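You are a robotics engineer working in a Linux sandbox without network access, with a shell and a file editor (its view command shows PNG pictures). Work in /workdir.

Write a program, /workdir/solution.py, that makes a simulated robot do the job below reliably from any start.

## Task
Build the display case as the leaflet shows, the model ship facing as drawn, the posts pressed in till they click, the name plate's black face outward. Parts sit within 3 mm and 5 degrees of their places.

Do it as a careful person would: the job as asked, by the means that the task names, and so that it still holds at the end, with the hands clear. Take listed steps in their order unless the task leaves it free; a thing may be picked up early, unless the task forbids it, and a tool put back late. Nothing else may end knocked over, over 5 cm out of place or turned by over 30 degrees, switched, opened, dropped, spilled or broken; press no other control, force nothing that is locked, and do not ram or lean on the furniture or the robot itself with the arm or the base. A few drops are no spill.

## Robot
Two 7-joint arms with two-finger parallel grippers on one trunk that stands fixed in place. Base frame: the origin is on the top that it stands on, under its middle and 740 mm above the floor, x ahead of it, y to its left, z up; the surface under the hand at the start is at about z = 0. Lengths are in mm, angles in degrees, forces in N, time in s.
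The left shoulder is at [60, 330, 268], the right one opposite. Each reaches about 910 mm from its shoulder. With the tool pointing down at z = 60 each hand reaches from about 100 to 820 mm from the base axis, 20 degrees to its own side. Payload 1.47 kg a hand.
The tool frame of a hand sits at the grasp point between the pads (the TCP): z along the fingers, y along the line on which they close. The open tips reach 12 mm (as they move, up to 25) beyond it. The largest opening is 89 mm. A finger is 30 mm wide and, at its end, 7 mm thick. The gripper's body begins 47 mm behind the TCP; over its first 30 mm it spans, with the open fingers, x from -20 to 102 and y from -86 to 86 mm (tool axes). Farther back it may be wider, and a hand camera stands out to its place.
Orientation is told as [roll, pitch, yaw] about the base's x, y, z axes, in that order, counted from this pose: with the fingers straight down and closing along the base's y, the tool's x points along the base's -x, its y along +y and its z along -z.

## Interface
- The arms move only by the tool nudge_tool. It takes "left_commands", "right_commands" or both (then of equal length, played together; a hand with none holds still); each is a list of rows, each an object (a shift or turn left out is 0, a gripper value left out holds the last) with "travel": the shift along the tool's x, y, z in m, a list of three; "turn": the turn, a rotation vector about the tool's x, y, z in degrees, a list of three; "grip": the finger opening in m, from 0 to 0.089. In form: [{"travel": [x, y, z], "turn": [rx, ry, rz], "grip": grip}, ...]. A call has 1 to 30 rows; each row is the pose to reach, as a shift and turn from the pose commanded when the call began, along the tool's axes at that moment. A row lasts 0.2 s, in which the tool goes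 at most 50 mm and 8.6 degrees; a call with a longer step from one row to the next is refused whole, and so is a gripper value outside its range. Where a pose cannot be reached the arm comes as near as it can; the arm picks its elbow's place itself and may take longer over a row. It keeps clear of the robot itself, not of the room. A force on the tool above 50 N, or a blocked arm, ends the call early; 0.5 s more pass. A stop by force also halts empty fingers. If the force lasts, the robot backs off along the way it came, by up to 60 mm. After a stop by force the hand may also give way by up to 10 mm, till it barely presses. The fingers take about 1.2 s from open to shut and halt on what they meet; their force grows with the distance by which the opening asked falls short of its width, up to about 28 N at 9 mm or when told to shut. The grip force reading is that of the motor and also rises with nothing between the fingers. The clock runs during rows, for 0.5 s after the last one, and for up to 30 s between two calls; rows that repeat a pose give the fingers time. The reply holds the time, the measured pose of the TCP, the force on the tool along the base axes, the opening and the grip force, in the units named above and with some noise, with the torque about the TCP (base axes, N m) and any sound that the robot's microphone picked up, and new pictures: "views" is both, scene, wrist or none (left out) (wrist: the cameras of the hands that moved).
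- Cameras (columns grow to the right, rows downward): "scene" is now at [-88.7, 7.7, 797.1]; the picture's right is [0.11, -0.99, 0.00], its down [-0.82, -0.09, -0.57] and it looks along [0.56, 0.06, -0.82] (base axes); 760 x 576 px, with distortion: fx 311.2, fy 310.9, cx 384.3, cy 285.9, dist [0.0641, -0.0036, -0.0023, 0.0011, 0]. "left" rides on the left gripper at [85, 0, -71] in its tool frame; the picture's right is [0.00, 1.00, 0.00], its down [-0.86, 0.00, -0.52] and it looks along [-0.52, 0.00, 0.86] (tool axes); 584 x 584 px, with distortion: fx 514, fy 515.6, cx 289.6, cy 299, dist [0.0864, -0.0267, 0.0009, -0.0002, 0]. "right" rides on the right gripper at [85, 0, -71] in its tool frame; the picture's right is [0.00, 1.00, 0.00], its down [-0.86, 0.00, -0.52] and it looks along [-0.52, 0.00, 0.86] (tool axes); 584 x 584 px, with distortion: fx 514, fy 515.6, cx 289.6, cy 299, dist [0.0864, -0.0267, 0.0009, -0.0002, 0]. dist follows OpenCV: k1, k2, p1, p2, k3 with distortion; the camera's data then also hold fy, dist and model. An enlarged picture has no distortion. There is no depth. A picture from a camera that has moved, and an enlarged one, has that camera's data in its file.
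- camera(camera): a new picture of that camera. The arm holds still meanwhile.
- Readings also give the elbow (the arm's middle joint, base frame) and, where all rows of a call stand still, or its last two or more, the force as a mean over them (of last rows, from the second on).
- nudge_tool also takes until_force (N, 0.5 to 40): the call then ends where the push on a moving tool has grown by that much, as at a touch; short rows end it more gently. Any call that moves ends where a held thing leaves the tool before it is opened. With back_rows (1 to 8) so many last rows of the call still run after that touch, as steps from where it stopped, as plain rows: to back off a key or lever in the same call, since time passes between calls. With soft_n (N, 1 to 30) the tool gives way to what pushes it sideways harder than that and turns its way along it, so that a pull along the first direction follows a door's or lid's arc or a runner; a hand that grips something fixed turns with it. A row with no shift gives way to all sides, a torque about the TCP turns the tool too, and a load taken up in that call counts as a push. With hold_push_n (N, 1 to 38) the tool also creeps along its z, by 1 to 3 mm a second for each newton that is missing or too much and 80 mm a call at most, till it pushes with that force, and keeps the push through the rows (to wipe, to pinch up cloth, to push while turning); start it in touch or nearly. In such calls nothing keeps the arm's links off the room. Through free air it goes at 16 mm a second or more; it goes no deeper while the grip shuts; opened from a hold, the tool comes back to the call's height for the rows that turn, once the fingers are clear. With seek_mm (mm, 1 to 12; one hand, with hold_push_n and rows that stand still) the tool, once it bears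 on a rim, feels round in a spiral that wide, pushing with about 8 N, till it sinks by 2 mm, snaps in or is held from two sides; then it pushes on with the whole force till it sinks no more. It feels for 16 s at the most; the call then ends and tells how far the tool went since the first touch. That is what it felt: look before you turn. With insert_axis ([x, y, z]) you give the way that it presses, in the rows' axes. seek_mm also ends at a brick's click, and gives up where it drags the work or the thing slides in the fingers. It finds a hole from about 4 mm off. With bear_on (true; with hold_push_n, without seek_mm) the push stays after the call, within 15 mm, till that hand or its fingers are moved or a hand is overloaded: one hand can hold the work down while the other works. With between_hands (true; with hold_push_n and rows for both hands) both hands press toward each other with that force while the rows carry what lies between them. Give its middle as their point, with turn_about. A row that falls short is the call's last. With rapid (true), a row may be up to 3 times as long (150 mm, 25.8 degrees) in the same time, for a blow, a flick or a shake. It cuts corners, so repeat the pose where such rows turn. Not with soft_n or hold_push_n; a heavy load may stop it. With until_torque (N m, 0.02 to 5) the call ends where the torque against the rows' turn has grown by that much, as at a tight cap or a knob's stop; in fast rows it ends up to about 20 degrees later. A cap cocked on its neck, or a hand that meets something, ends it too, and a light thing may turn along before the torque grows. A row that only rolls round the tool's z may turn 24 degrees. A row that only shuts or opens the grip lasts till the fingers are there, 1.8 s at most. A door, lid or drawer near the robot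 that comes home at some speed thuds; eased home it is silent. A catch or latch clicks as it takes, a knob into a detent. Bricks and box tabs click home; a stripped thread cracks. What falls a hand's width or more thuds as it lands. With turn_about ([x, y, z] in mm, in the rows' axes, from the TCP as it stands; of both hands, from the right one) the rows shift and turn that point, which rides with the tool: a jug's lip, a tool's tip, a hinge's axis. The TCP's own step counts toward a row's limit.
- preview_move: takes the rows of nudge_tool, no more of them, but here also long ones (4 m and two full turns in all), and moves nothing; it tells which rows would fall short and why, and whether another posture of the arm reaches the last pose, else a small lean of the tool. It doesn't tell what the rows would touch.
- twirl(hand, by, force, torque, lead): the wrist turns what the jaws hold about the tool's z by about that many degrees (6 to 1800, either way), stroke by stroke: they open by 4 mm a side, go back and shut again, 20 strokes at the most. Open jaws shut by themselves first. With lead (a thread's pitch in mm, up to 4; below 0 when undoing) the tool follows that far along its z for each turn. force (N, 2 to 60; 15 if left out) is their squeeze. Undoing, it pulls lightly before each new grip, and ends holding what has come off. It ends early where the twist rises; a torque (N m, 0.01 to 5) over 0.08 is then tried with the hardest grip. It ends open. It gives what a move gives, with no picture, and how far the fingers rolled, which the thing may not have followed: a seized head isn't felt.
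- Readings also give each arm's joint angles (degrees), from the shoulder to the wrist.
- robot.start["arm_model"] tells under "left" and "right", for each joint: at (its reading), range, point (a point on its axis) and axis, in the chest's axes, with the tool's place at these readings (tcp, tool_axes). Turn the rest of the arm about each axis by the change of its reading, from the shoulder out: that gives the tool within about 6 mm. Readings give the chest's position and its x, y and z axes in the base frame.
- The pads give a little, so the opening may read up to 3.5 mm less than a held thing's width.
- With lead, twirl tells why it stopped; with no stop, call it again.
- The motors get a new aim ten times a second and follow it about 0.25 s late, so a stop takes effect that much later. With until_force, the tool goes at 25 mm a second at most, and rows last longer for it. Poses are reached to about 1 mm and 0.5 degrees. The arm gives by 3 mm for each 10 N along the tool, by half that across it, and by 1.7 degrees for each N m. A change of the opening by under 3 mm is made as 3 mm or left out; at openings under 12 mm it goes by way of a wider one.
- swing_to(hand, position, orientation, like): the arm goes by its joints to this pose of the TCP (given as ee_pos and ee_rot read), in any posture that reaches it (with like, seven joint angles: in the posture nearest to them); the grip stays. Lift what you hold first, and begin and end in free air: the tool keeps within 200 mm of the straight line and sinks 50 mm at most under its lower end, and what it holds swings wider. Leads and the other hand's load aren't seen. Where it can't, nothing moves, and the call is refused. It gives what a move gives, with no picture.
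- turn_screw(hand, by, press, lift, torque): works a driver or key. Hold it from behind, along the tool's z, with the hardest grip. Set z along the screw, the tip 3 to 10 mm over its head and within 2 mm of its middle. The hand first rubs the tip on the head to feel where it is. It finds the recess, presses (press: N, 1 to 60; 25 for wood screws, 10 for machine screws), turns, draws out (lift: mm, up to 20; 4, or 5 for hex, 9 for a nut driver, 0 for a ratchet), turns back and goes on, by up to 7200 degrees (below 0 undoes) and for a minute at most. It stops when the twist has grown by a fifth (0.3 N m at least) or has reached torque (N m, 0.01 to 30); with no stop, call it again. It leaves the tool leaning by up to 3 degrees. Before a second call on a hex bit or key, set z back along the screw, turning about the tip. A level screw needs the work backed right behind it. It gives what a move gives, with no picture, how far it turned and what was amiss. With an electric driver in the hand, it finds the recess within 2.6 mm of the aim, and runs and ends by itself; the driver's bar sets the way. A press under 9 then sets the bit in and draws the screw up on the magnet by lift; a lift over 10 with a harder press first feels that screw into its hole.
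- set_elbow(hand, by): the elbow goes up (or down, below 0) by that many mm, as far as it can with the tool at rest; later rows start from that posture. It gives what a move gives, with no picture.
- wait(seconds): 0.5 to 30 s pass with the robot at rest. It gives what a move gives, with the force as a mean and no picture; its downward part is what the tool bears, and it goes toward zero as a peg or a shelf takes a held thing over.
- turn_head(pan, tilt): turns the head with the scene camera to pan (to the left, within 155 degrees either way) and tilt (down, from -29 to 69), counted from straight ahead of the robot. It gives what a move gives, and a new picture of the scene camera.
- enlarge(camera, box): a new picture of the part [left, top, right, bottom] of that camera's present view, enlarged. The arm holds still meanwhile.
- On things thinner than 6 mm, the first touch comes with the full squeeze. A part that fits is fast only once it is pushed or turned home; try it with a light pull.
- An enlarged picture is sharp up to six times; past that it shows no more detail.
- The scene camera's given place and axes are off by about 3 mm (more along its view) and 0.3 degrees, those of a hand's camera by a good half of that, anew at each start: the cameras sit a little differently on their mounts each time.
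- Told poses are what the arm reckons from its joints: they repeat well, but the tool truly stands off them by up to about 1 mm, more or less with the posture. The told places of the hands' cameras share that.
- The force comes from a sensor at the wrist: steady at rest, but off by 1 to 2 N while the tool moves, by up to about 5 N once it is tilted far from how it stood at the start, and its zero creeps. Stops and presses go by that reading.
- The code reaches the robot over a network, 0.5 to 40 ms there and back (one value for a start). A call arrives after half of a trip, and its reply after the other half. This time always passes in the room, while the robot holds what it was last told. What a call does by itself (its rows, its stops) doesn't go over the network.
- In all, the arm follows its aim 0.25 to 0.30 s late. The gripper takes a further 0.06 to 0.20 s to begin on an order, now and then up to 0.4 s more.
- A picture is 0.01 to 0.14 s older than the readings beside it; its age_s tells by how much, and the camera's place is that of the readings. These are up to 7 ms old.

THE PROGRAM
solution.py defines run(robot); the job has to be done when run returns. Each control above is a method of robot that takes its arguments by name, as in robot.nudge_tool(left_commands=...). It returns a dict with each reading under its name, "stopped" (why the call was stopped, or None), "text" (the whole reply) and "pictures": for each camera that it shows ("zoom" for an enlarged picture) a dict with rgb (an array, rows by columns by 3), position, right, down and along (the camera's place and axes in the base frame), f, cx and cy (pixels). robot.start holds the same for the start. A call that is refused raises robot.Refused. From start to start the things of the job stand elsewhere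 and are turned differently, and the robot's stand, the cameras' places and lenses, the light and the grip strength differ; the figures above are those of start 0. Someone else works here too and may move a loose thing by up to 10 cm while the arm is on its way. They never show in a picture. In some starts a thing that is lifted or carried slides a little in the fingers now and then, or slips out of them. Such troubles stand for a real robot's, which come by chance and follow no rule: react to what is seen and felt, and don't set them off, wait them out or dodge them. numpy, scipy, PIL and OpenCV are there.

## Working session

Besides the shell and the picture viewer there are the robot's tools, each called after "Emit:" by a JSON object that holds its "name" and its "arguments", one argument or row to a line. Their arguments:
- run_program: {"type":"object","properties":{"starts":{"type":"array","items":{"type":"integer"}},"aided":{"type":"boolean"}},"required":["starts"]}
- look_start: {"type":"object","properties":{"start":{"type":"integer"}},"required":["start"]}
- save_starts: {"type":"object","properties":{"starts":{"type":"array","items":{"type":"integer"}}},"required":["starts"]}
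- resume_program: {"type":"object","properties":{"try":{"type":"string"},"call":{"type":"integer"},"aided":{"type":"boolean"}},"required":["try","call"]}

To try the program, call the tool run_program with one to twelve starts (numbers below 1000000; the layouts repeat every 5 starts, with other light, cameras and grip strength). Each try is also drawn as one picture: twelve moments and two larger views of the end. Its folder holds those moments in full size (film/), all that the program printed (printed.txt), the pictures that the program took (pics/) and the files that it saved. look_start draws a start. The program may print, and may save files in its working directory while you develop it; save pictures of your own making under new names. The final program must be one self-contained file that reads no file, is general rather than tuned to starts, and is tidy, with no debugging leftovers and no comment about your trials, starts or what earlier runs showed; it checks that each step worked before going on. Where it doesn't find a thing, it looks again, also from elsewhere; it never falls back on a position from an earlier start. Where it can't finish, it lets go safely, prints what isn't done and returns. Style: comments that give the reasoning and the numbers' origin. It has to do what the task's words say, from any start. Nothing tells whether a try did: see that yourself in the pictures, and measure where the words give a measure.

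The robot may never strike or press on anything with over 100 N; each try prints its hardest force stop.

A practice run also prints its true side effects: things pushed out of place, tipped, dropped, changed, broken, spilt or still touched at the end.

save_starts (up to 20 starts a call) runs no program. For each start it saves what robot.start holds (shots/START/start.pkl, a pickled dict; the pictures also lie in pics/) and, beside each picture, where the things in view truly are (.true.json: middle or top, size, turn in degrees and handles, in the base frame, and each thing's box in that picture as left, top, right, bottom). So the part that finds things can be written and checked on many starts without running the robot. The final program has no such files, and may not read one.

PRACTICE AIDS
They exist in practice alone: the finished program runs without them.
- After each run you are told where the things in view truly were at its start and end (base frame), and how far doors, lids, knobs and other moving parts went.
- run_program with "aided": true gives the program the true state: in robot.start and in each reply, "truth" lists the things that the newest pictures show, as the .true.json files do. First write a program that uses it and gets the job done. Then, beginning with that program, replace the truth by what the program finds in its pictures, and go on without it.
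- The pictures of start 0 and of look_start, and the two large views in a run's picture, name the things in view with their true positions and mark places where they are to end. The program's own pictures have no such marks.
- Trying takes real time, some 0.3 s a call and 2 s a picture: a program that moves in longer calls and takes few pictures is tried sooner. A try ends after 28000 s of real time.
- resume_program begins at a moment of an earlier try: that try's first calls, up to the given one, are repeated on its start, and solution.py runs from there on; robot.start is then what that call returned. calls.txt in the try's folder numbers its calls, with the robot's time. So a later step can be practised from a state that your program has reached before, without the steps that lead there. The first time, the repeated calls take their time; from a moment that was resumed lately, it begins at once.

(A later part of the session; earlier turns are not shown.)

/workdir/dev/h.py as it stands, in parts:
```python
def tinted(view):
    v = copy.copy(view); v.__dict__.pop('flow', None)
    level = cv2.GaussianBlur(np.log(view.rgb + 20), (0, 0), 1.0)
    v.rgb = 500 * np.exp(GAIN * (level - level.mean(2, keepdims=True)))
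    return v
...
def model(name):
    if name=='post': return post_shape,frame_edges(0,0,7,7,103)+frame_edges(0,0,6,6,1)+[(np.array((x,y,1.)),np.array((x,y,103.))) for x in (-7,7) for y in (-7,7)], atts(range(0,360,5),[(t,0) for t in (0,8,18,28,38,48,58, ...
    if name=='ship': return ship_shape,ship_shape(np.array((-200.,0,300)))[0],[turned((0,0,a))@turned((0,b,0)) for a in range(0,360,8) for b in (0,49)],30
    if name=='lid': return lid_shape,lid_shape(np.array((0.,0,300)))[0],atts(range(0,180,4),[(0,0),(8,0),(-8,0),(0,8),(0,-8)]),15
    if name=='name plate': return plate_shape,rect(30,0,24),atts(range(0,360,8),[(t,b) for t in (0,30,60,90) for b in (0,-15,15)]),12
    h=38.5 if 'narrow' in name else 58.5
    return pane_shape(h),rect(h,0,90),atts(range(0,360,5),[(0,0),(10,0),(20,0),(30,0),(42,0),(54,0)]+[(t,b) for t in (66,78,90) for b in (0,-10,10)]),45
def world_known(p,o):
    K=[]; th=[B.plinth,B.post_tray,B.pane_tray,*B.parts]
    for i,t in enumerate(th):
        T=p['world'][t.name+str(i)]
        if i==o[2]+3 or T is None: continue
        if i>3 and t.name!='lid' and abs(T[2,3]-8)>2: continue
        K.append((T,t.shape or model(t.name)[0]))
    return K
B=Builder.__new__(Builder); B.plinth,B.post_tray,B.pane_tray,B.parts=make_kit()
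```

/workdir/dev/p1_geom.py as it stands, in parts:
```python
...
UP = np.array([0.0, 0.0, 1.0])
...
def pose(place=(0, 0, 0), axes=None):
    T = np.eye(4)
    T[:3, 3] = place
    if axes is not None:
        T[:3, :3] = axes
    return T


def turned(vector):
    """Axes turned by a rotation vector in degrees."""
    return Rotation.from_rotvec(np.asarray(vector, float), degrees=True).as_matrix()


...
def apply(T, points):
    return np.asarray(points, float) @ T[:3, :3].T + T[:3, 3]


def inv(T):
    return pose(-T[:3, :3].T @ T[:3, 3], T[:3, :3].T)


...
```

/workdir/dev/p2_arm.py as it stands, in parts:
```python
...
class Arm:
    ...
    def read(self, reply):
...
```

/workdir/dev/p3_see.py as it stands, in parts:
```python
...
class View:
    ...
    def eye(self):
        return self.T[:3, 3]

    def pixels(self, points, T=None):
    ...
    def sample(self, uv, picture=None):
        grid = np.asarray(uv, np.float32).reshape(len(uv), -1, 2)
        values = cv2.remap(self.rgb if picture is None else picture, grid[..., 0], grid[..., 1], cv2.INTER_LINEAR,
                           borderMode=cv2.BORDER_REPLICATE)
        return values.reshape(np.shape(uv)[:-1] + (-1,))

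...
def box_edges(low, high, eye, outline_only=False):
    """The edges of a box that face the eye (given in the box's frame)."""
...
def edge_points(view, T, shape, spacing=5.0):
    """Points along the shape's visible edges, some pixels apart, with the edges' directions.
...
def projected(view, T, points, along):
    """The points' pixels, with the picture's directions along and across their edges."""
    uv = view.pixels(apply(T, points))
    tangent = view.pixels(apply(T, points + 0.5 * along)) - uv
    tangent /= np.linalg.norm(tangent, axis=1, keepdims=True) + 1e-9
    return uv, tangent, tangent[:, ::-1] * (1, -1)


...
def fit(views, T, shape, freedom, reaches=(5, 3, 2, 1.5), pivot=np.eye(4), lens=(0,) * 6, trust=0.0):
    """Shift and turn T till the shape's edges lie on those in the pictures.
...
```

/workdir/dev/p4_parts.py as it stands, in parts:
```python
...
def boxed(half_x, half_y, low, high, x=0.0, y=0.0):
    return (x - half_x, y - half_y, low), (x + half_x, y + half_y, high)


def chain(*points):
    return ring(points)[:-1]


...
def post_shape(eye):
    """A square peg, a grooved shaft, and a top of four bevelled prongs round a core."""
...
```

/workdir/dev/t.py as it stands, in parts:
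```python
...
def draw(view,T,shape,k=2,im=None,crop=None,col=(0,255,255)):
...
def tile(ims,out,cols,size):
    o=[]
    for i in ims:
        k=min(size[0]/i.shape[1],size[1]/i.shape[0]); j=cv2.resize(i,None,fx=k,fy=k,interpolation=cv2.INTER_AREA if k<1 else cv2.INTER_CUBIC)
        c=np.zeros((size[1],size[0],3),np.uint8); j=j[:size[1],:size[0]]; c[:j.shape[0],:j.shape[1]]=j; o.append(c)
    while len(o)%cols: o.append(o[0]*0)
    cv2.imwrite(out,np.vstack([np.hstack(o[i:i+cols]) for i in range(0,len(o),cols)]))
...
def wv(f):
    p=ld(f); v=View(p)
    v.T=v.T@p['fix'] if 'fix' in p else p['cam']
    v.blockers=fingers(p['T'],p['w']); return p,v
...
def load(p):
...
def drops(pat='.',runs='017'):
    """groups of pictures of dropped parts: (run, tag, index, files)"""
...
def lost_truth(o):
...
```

```bash
cd /workdir; cat > /tmp/h3.py <<'E'
exec(open('/workdir/dev/t.py').read()); exec(open('/workdir/dev/h.py').read())
def opaque(p,o):
    th=[B.plinth,B.post_tray,B.pane_tray,*B.parts]; out=[]
    for i,t in enumerate(th):
        T=p['world'][t.name+str(i)]
        if i==o[2]+3 or T is None: continue
        if i>3 and t.name!='lid' and abs(T[2,3]-8)>2: continue
        if i==3: continue
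        out+=[(T,*b) for b in (t.solids if i>2 else t.shape(UP)[1])]
    return out
def refine(views,T,shape,zc):
    piv=inv(T)@pose(apply(T,(0,0,zc)))
    return fit(views,T,shape,(4,4,4,6,6,6),(7,4,2.5,1.5,1.5),piv)[:2]
for o in drops(sys.argv[1]):
    lt=lost_truth(o)
    if not lt or lt[0]['centre'][2]<0 or len(o[-1])<3: continue
    if len(sys.argv)>2 and o[0][-1]+':'+str(o[2]) not in sys.argv[2:]: continue
    t,at=lt; pv_=[wv(f) for f in o[-1]]; views=[v for p,v in pv_]; K=world_known(pv_[0][0],o)
    for v in views: v.blockers=v.blockers+opaque(pv_[0][0],o)
    if 'pane' in o[1]: views=[tinted(v) for v in views]
    shape,edges,A,zc=model(o[1]); t0=time.time()
    H=pickle.load(open('/tmp/H_%s_%d.pk'%(o[0],o[2]),'rb'))
    def good(T,t=t): 
        tl=np.degrees(np.arccos(np.clip(T[2,2],-1,1))); e=abs(tl-t['tilt'])
        if o[1]!='post': e=min(e,abs(180-tl-t['tilt']))
        return np.linalg.norm(apply(T,(0,0,zc))-t['centre'])<4 and e<5
    same=[x for p,v in pv_ for x in p['truth'] if x['name']==t['name'] and np.linalg.norm(np.array(x['centre'])-t['centre'])>5]
    F=[]
    for s,T in H:
        for fl in ([(0,0,0),(180,0,0)] if o[1]=='post' else [(0,0,0),(180,0,0),(0,180,0),(0,0,180)] if 'plate' in o[1] else [(0,0,0)]):
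            R,sup=refine(views,T@pose((0,0,zc),turned(fl))@pose((0,0,-zc)),shape,zc)
            if any(np.linalg.norm(apply(R,(0,0,zc))-x['centre'])<10 for x in same): continue
            F.append((sup,s,R,good(R)))
    F.sort(key=lambda f:-f[0]); pickle.dump(F,open('/tmp/F_%s_%d.pk'%(o[0],o[2]),'wb'))
    g=[f for f in F if f[3]]; b=[f for f in F if np.linalg.norm(apply(f[2],(0,0,zc))-t['centre'])>10]; m=[f for f in F if not f[3] and np.linalg.norm(apply(f[2],(0,0,zc))-t['centre'])<=10]
    sh=lambda l: '%.2f/%.2f %s'%(*l[0][:2],np.round(apply(l[0][2],(0,0,zc))-t['centre'],1)) if l else '-'
    print(o[0][9:],o[2],o[1],'tilt',t['tilt'],'%.0fs'%(time.time()-t0),'good',sh(g),'near',sh(m),'far',sh(b),flush=True)
E
export OMP_NUM_THREADS=1 OPENBLAS_NUM_THREADS=1; (python3 /tmp/h3.py 'post|ship' > /tmp/o1 &  python3 /tmp/h3.py 'pane|star|plate' > /tmp/o2; wait); cat /tmp/o1 /tmp/o2
```

```text
0 0 ship tilt 49 10s good 0.68/0.15 [-0.2 -1.2  1.1] near 0.28/0.13 [ 0.1 -2.5 -5.2] far 0.28/0.12 [-0.2 -2.5 11.3]
0 1 post tilt 0 16s good - near - far 0.38/0.14 [-17.2  11.9 -58.8]
0 4 post tilt 90 15s good 0.70/0.24 [-0.6 -0.9  1.3] near 0.28/0.18 [ 8.2 -0.5  3.4] far 0.39/0.16 [ -4.8  -2.  -11.2]
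1 2 post tilt 91 12s good 0.51/0.21 [1.3 0.1 1.4] near 0.34/0.19 [ 1.7 -0.2 -2.4] far 0.37/0.16 [-1.1  1.4 10.7]
1 3 post tilt 91 14s good 0.75/0.18 [ 0.5 -1.   1.3] near 0.46/0.19 [-0.1 -3.1 -4.6] far 0.50/0.14 [-14.3  13.8   6. ]
2 0 ship tilt 49 9s good 0.67/0.14 [-0.8 -0.6  1.2] near 0.30/0.12 [ 0.6 -1.4 -6.8] far 0.28/0.09 [-2.   6.7 12.3]
2 1 post tilt 90 14s good 0.67/0.21 [ 0. -0. -0.] near 0.38/0.18 [3.1 0.2 6.2] far 0.35/0.13 [-56.2  38.2  -6.4]
2 3 post tilt 86 14s good 0.46/0.18 [-1.  -0.8  2.3] near 0.47/0.18 [ 0.  -1.4  2. ] far 0.41/0.16 [-4.8 -9.2  0.1]
3 0 ship tilt 0 9s good 0.85/0.23 [ 0.1 -1.2  0.2] near 0.34/0.12 [-0.6  1.3  6.1] far 0.29/0.14 [-1.3 -5.2  9.2]
3 1 post tilt 8 14s good 0.84/0.16 [ 0.8 -0.2  0.3] near 0.49/0.16 [ 0.9 -0.3  1.2] far 0.39/0.13 [-17.7 -14.8 -59.7]
3 3 post tilt 101 12s good - near 0.56/0.15 [-0.1  3.3 -0.3] far 0.46/0.13 [152.2  28.3  -3.7]
4 0 ship tilt 0 9s good 0.84/0.13 [-0.2 -1.1  0. ] near 0.29/0.12 [ 1.3  1.7 -8.9] far 0.21/0.10 [ -9.9  -2.6 -13.2]
4 1 post tilt 0 13s good - near 0.50/0.12 [-1.3 -4.7  0.5] far 0.50/0.12 [  4.6  16.6 -51.2]
4 3 post tilt 90 12s good 0.60/0.15 [-0.9 -0.3  0.5] near 0.28/0.14 [0.6 1.4 7.6] far 0.36/0.12 [ 57.6 -27.4  35.2]
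5 0 ship tilt 49 9s good 0.67/0.15 [-0.9 -0.2  1.1] near 0.27/0.13 [-0.7 -0.5 -6.2] far 0.34/0.09 [-2.  -4.2 14.2]
5 1 post tilt 62 15s good 0.42/0.15 [-0.8  2.1  0.6] near 0.44/0.15 [-0.2  1.8  1.3] far 0.43/0.13 [ 26.   52.7 -35.4]
5 3 post tilt 0 12s good 0.70/0.14 [0.  0.4 0.5] near 0.39/0.14 [1.1 0.7 2.6] far 0.38/0.14 [-39.6 -38.  -29. ]
6 1 post tilt 90 15s good - near 0.35/0.20 [-0.1  2.9 -3. ] far 0.39/0.17 [ 0.6 15.9 32. ]
6 3 post tilt 33 14s good - near 0.24/0.16 [ 1.7 -0.8 -1. ] far 0.45/0.15 [  4.5 -15.6 -38.6]
7 0 ship tilt 0 8s good 0.80/0.15 [-1.2 -1.3  0.1] near 0.24/0.11 [ 0.7  1.  -5.3] far 0.21/0.10 [-20.4 -16.    0.4]
7 1 post tilt 0 14s good 0.82/0.14 [-0.3  0.2  0.2] near 0.47/0.14 [0.1 0.5 3.9] far 0.48/0.14 [ 92.7  14.7 -59.8]
7 3 post tilt 0 14s good - near 0.48/0.11 [-6.1 -1.6  0.6] far 0.44/0.12 [ 92.4 -94.2 -55.2]
0 5 star backdrop tilt 90 6s good 0.98/0.53 [ 0.6  0.4 -1.4] near 0.54/0.22 [-2.2 -3.2  2.2] far 0.50/0.25 [  3.4 -18.5  -1.6]
0 7 narrow pane tilt 0 4s good - near 0.38/0.13 [-0.7  0.9 -4.4] far 0.57/0.13 [ 39.9  58.5 -46.3]
0 10 name plate tilt 0 20s good - near 0.56/0.19 [1.9 0.5 0.4] far 0.50/0.15 [ -1.3 -10.8  -6.5]
1 8 wide pane tilt 3 5s good 0.58/0.13 [-0.1 -1.5  0.7] near - far 0.62/0.13 [ -6.4  54.8 -46.4]
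1 10 name plate tilt 0 17s good 0.66/0.19 [-0.2 -0.8 -0.1] near 0.59/0.18 [-0.3 -0.9  3.5] far 0.49/0.12 [-18.7 -70.  -11.8]
2 5 star backdrop tilt 3 4s good 0.86/0.22 [-0.7  0.5 -0.2] near 0.63/0.18 [-0.   0.7  4.4] far 0.47/0.13 [ 18.4 -55.5 -50.2]
3 5 star backdrop tilt 0 4s good 0.78/0.29 [ 0.5 -0.2 -0.2] near 0.46/0.21 [1.9 1.9 8.4] far 0.24/0.18 [-8.3 -3.4 18.4]
3 7 narrow pane tilt 90 4s good 0.63/0.26 [ 0.2  0.1 -0. ] near 0.38/0.13 [-7.6 -5.  -0.6] far 0.17/0.10 [1.1 7.4 8.6]
3 8 wide pane tilt 108 4s good 0.87/0.12 [-0.5  0.6 -0.1] near 0.36/0.22 [-2.   0.5  4.9] far 0.60/0.13 [ 31.  -46.6  -8.1]
3 10 name plate tilt 90 20s good 0.88/0.25 [-0.4 -0.3 -0.3] near 0.53/0.23 [9.4 2.8 1.7] far 0.49/0.21 [7.6 2.3 9.9]
4 5 star backdrop tilt 0 4s good 0.71/0.23 [-0.5  0.2  0.2] near 0.66/0.19 [-0.4  0.2  7.1] far 0.54/0.15 [-100.5   24.8   -7.6]
4 10 name plate tilt 0 20s good - near 0.57/0.15 [ 3.4  1.5 -1.1] far 0.49/0.14 [ 20.1 -65.3 -16.4]
5 5 star backdrop tilt 90 5s good 0.90/0.50 [-0.4  0.  -1. ] near 0.25/0.19 [-1.5  6.1  3. ] far 0.49/0.23 [-18.2   6.1  -0.4]
5 7 narrow pane tilt 77 4s good 0.69/0.31 [-0.8  0.5 -0.2] near 0.41/0.18 [8.9 0.2 4.6] far 0.57/0.12 [ 10.7 -50.8 -25. ]
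6 6 narrow pane tilt 0 4s good 0.55/0.17 [-1.4  0.5 -0.3] near 0.66/0.15 [-1.1  0.2 -7. ] far 0.62/0.11 [-35.5 100.7 -59. ]
6 10 name plate tilt 90 17s good 0.95/0.40 [0.3 0.  0.4] near 0.66/0.53 [ 0.3 -0.5 -1.4] far 0.50/0.15 [ -3.9  -3.6 -14.8]
7 5 star backdrop tilt 30 5s good 0.79/0.25 [-0.7  0.4  0.2] near 0.38/0.20 [ 1.7 -0.  -7.1] far 0.60/0.19 [ -6.8   0.3 -10.4]
7 10 name plate tilt 0 18s good 0.62/0.19 [-0.9  0.4 -0. ] near 0.54/0.12 [ 2.  -6.  -7.3] far 0.47/0.12 [ 24.  -69.9 -12.4]
```

```bash
cd /workdir; cat > /tmp/h4.py <<'E'
exec(open('/workdir/dev/t.py').read()); exec(open('/workdir/dev/h.py').read())
ims=[]
for o in drops('.'):
    if o[0][-1]+':'+str(o[2]) not in sys.argv[1:]: continue
    t,at=lost_truth(o); shape,edges,A,zc=model(o[1]); F=pickle.load(open('/tmp/F_%s_%d.pk'%(o[0],o[2]),'rb'))
    T=[f[2] for f in F if np.linalg.norm(apply(f[2],(0,0,zc))-t['centre'])<10][0]
    for f in o[-1]:
        v=wv(f)[1]; ims.append(draw(v,T,shape,3,crop=14))
tile(ims,'/tmp/a.png',3,(470,340))
E
python3 /tmp/h4.py 2:3 3:3 6:1 6:3
```

```text
(no output)
```

View /tmp/a.png

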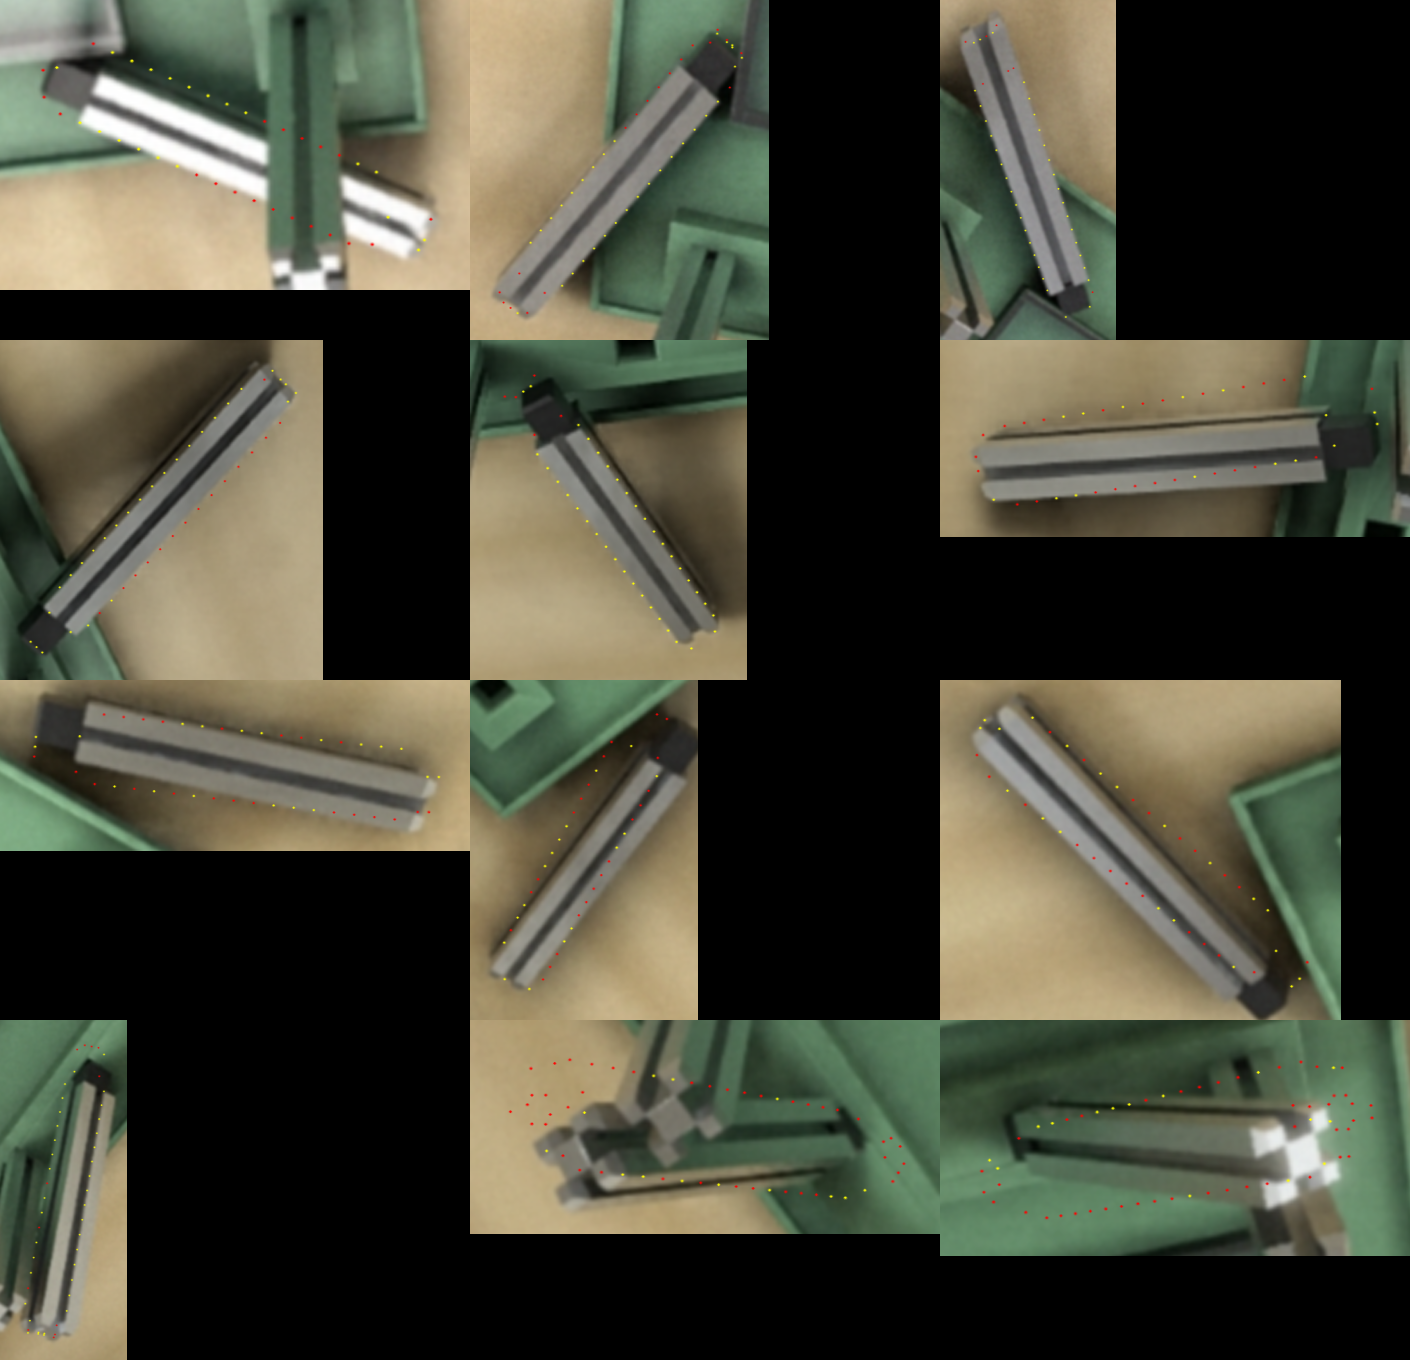

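```bash
cd /workdir; cat >> dev/h.py <<'E'
def fallen_post(eye):
    edges, solids = post_shape(eye)
    edges += [(a, b) for a, b in box_edges(*boxed(5, 5, 0.6, 12), eye, outline_only=True) if a[2] != b[2]]
    for s in (-1, 1):
        for g in (-1.8, 1.8):
            edges += chain((7 * s, g, 12), (7 * s, g, 101)) if eye[0] * s > 7 + abs(eye[1]) / 3 else []
            edges += chain((g, 7 * s, 12), (g, 7 * s, 101)) if eye[1] * s > 7 + abs(eye[0]) / 3 else []
    return edges, solids

def hone(views, blurred, T, shape, middle, spread, rng):
    for k, flows in enumerate(blurred):
        tries = rng.normal(size=(400, 6)) * spread * 0.7 ** k
        tries[0] = 0
        R = T[:3, :3] @ Rotation.from_rotvec(tries[:, 3:], degrees=True).as_matrix()
        places = apply(T, middle) + tries[:, :3]
        score = 0
        for view, flow in zip(views, flows):
            points, along = edge_points(view, T, shape)
            if len(points):
                nx, ny = projected(view, T, points, along)[2].T
                f = view.sample(view.pixels((points - middle) @ R.transpose(0, 2, 1) + places[:, None]), flow)
                score = score + (f[..., 0] * (nx * nx - ny * ny) + f[..., 1] * 2 * nx * ny).sum(1)
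        best = np.argsort(-score)[:4] if np.ndim(score) else [0]
        T = pose(apply(T, middle) + tries[best, :3].mean(0), T[:3, :3] @ turned(tries[best, 3:].mean(0))) @ pose(-middle)
    return T
E
python3 - <<'E'
s=open('/tmp/h3.py').read()
s=s.replace("    return fit(views,T,shape,(4,4,4,6,6,6),(7,4,2.5,1.5,1.5),piv)[:2]","    T=hone(views,BL,T,shape,np.array((0,0,zc)),np.array((2.5,2.5,2.5,5,5,20 if o[1]=='post' else 5))*(1,1,1,*[2 if 'plate' in o[1] else 1]*3),np.random.default_rng(0)); piv=inv(T)@pose(apply(T,(0,0,zc)))\n    return fit(views,T,shape,(2,2,2,3,3,3),(3,2,1.5),piv)[:2]")
s=s.replace("t0=time.time()\n","t0=time.time(); shape=fallen_post if o[1]=='post' else shape\n    BL=[[cv2.GaussianBlur(v.flow,(0,0),2.5*0.7**k) for v in views] for k in range(6)]\n")
s=s.replace("for s,T in H:","for s,T in H[:25]:")
open('/tmp/h3.py','w').write(s)
E
export OMP_NUM_THREADS=1 OPENBLAS_NUM_THREADS=1; (python3 /tmp/h3.py 'post' > /tmp/o1 &  python3 /tmp/h3.py 'pane|star|plate' > /tmp/o2; wait); cat /tmp/o1 /tmp/o2
```

```text
0 1 post tilt 0 23s good - near - far 0.38/0.14 [-17.1  14.7 -58. ]
0 4 post tilt 90 21s good 0.75/0.24 [-0.7 -0.9  0.7] near 0.49/0.15 [-0.7 -2.5 -5.2] far 0.44/0.19 [ -1.   -3.9 -11.1]
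1 2 post tilt 91 21s good 0.61/0.19 [ 0.7 -0.2  0.4] near 0.28/0.19 [ 4.1 -8.8  0.2] far 0.34/0.13 [-2.3 -3.1 12.1]
1 3 post tilt 91 21s good 0.73/0.18 [ 0.4 -1.   0.4] near 0.38/0.16 [ 1.9 -1.7  7.2] far 0.37/0.18 [-0.1  0.9 13.4]
2 1 post tilt 90 20s good 0.74/0.21 [-0.  -0.4 -0.2] near 0.41/0.18 [ 8.6 -0.5 -0.2] far 0.34/0.17 [-65.3  40.6 -10.6]
2 3 post tilt 86 21s good 0.65/0.18 [-1.  -0.6 -0.1] near 0.42/0.16 [-0.7 -1.   3.8] far 0.38/0.17 [-3.5 -6.1 -7.5]
3 1 post tilt 8 21s good 0.90/0.16 [ 0.9 -0.2  0.4] near 0.40/0.16 [ 0.7 -0.1  0.6] far 0.42/0.13 [ -0.1   4.2 -10.2]
3 3 post tilt 101 21s good 0.61/0.18 [0.3 0.7 1.8] near 0.41/0.15 [ 0.8 -1.   7.5] far 0.38/0.14 [150.   33.2  -9.1]
4 1 post tilt 0 20s good 0.88/0.12 [-0.2  0.   0.3] near 0.49/0.12 [ 0.1  0.3 -0.1] far 0.35/0.12 [ -4.2  91.2 -26.2]
4 3 post tilt 90 27s good 0.70/0.15 [-1.6 -0.7  1.2] near 0.35/0.15 [-6.8  6.4  1.1] far 0.38/0.13 [-7.6  8.7  0.4]
5 1 post tilt 62 24s good 0.80/0.15 [-0.5  0.7  0.3] near 0.54/0.18 [-8.2  1.5  4.6] far 0.42/0.17 [-18.8   2.7  10.5]
5 3 post tilt 0 23s good 0.82/0.14 [-0.2  0.2  0.5] near 0.65/0.14 [-0.2  0.2  4.4] far 0.43/0.14 [-47.3 -89.2 -25. ]
6 1 post tilt 90 24s good 0.58/0.15 [-0.7 -0.6  1.2] near 0.38/0.15 [1.9 6.8 0.4] far 0.31/0.15 [-2.6  9.6 21.9]
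6 3 post tilt 33 23s good 0.88/0.16 [-0.2  0.8 -0.1] near 0.74/0.14 [0.3 2.1 2.2] far 0.41/0.15 [  6.1 -13.3 -41.9]
7 1 post tilt 0 23s good 0.83/0.14 [-0.3  0.1  0.3] near 0.61/0.14 [-0.3  0.   1.1] far 0.34/0.14 [-26.2  23.1 -68.9]
7 3 post tilt 0 23s good - near - far 0.35/0.12 [ 92.7 -97.5 -48.9]
0 5 star backdrop tilt 90 7s good 0.98/0.22 [ 0.6  0.4 -1.4] near 0.37/0.31 [-0.5 -0.2  8.7] far 0.47/0.24 [19.5  3.1 -1.9]
0 7 narrow pane tilt 0 7s good 0.34/0.14 [-0.3  1.  -0.8] near 0.32/0.13 [-0.5  1.  -4.3] far 0.57/0.13 [ 39.9  58.5 -46.6]
0 10 name plate tilt 0 23s good 0.56/0.19 [0.8 0.3 0.7] near 0.67/0.14 [1.  0.2 1.3] far 0.39/0.13 [ 2.1 -8.5 -5.1]
1 8 wide pane tilt 3 6s good 0.57/0.13 [-0.1 -1.5  0.5] near 0.32/0.11 [ 0.3 -1.4  6.7] far 0.62/0.13 [ -6.4  54.8 -46.7]
1 10 name plate tilt 0 22s good 0.65/0.16 [ 0.1 -1.2 -0.7] near 0.49/0.15 [-0.1 -1.   5.8] far 0.39/0.12 [-17.9 -70.8 -15.6]
2 5 star backdrop tilt 3 5s good 0.86/0.14 [-0.7  0.5 -0.3] near 0.45/0.18 [-1.9  1.2  8.4] far 0.32/0.13 [-106.   -45.4    8.9]
3 5 star backdrop tilt 0 6s good 0.78/0.17 [ 0.5 -0.2 -0.1] near 0.61/0.21 [1.3 0.7 4.4] far 0.29/0.16 [10.8  3.6 -3.5]
3 7 narrow pane tilt 90 6s good 0.63/0.26 [ 0.2  0.1 -0. ] near 0.38/0.13 [-7.7 -5.  -0.3] far 0.13/0.12 [-2.3  2.6 26.4]
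3 8 wide pane tilt 108 6s good 0.86/0.14 [-0.5  0.6 -0.1] near - far 0.60/0.13 [ 31.  -46.6  -8.2]
3 10 name plate tilt 90 20s good 0.88/0.37 [-0.3 -0.3 -0.4] near 0.56/0.25 [ 0.7 -0.8 -6.4] far 0.50/0.21 [ 7.8  2.  10.5]
4 5 star backdrop tilt 0 5s good 0.71/0.23 [-0.5  0.2  0.2] near 0.67/0.18 [-0.5  0.2 -6.3] far 0.57/0.15 [-100.4   24.8   -7.2]
4 10 name plate tilt 0 22s good 0.72/0.18 [ 1.3  0.8 -0.2] near 0.68/0.18 [2.6 1.  0.8] far 0.47/0.14 [ 20.1 -65.3 -17.5]
5 5 star backdrop tilt 90 6s good 0.90/0.27 [-0.4  0.  -1. ] near 0.47/0.24 [3.  0.9 3.8] far 0.49/0.24 [ -7.  -17.9  -2.1]
5 7 narrow pane tilt 77 5s good 0.69/0.31 [-0.8  0.5 -0.2] near 0.29/0.18 [7.7 0.1 1.7] far 0.33/0.16 [  1.8   6.8 -11.4]
6 6 narrow pane tilt 0 5s good 0.64/0.10 [-0.6 -0.  -0.3] near 0.66/0.15 [-0.7 -0.  -7. ] far 0.62/0.11 [-35.5 100.7 -59.2]
6 10 name plate tilt 90 22s good 0.95/0.53 [0.3 0.  0.3] near 0.79/0.19 [ 0.5 -0.2  0.2] far 0.52/0.20 [-4.2  2.  16.4]
7 5 star backdrop tilt 30 6s good 0.79/0.25 [-0.7  0.4  0.2] near - far 0.61/0.19 [ -6.8   0.3 -10.3]
7 10 name plate tilt 0 25s good 0.71/0.14 [-0.4  0.4 -0.3] near 0.58/0.14 [-1.3  0.2 -0.6] far 0.43/0.13 [ -1.   -6.3 -14.8]
```

```bash
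cd /workdir; cat >> dev/h.py <<'E'
def bluer_within(views, T, shape, middle):
    steps = []
    for view in views:
        points, along = edge_points(view, T, shape)
        if len(points):
            uv, _, normal = projected(view, T, points, along)
            inward = 2.5 * normal * np.sign(((view.pixels(apply(T, middle)) - uv) * normal).sum(1, keepdims=True))
            steps += list(np.log(view.sample(uv + inward) / view.sample(uv - inward)) @ (-1, 0, 1))
    return np.array(steps)
E
cat > /tmp/h5.py <<'E'
exec(open('/workdir/dev/t.py').read()); exec(open('/workdir/dev/h.py').read())
src=open('/tmp/h3.py').read(); exec(src[src.index('def opaque'):src.index('def refine')])
for o in drops('pane|star'):
    lt=lost_truth(o)
    if not lt or lt[0]['centre'][2]<0 or len(o[-1])<3: continue
    t,at=lt; pv_=[wv(f) for f in o[-1]]; views=[v for p,v in pv_]
    for v in views: v.blockers=v.blockers+opaque(pv_[0][0],o)
    views=[tinted(v) for v in views]
    shape,edges,A,zc=model(o[1]); F=pickle.load(open('/tmp/F_%s_%d.pk'%(o[0],o[2]),'rb'))
    R=[]
    for sup,s,T,g in F:
        d=bluer_within(views,T,shape,(0,0,45)); R.append((sup,np.mean(d>0.1),np.median(d),np.mean(d<-0.1),g,np.round(apply(T,(0,0,zc))-t['centre'])))
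    R.sort(key=lambda r:-(r[0]+r[1]-r[3]))
    sh=lambda l: '%.2f %.2f med %.2f neg %.2f %s %s'%l[0] if l else '-'
    print(o[0][9:],o[1],t['tilt'],'|',sh([r for r in R if r[4]]),'|',sh([r for r in R if not r[4]]))
E
python3 /tmp/h5.py
```

```text
0 star backdrop 90 | 0.98 1.00 med 3.56 neg 0.00 True [ 1.  0. -1.] | 0.37 0.81 med 3.07 neg 0.02 False [-0. -0.  9.]
0 narrow pane 0 | 0.34 0.88 med 0.29 neg 0.02 True [-0.  1. -1.] | 0.57 0.68 med 1.62 neg 0.01 False [ 40.  58. -46.]
1 wide pane 3 | 0.57 0.79 med 0.26 neg 0.03 True [-0. -2.  1.] | 0.62 0.70 med 1.70 neg 0.02 False [ -6.  55. -47.]
2 star backdrop 3 | 0.86 1.00 med 1.01 neg 0.00 True [-1.  0. -0.] | 0.45 0.68 med 0.59 neg 0.08 False [-2.  1.  8.]
3 star backdrop 0 | 0.78 1.00 med 2.29 neg 0.00 True [ 0. -0. -0.] | 0.61 0.91 med 1.60 neg 0.00 False [1. 1. 4.]
3 narrow pane 90 | 0.63 1.00 med 0.30 neg 0.00 True [ 0.  0. -0.] | 0.17 0.76 med 0.21 neg 0.00 False [ 1. -0.  8.]
3 wide pane 108 | 0.86 0.86 med 0.31 neg 0.05 True [-1.  1. -0.] | 0.60 0.69 med 1.31 neg 0.00 False [ 31. -47.  -8.]
4 star backdrop 0 | 0.71 0.95 med 1.19 neg 0.01 True [-0.  0.  0.] | 0.62 0.91 med 0.66 neg 0.02 False [-0.  0.  7.]
5 star backdrop 90 | 0.90 1.00 med 3.77 neg 0.00 True [-0.  0. -1.] | 0.47 0.86 med 2.65 neg 0.00 False [3. 1. 4.]
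5 narrow pane 77 | 0.69 0.94 med 0.33 neg 0.03 True [-1.  1. -0.] | 0.30 0.59 med 0.26 neg 0.06 False [  2.   7. -13.]
6 narrow pane 0 | 0.64 0.65 med 0.19 neg 0.13 True [-1. -0. -0.] | 0.62 0.69 med 1.74 neg 0.02 False [-36. 101. -59.]
7 star backdrop 30 | 0.79 0.96 med 1.07 neg 0.00 True [-1.  0.  0.] | 0.41 0.69 med 0.77 neg 0.02 False [-17. -40. -51.]
```

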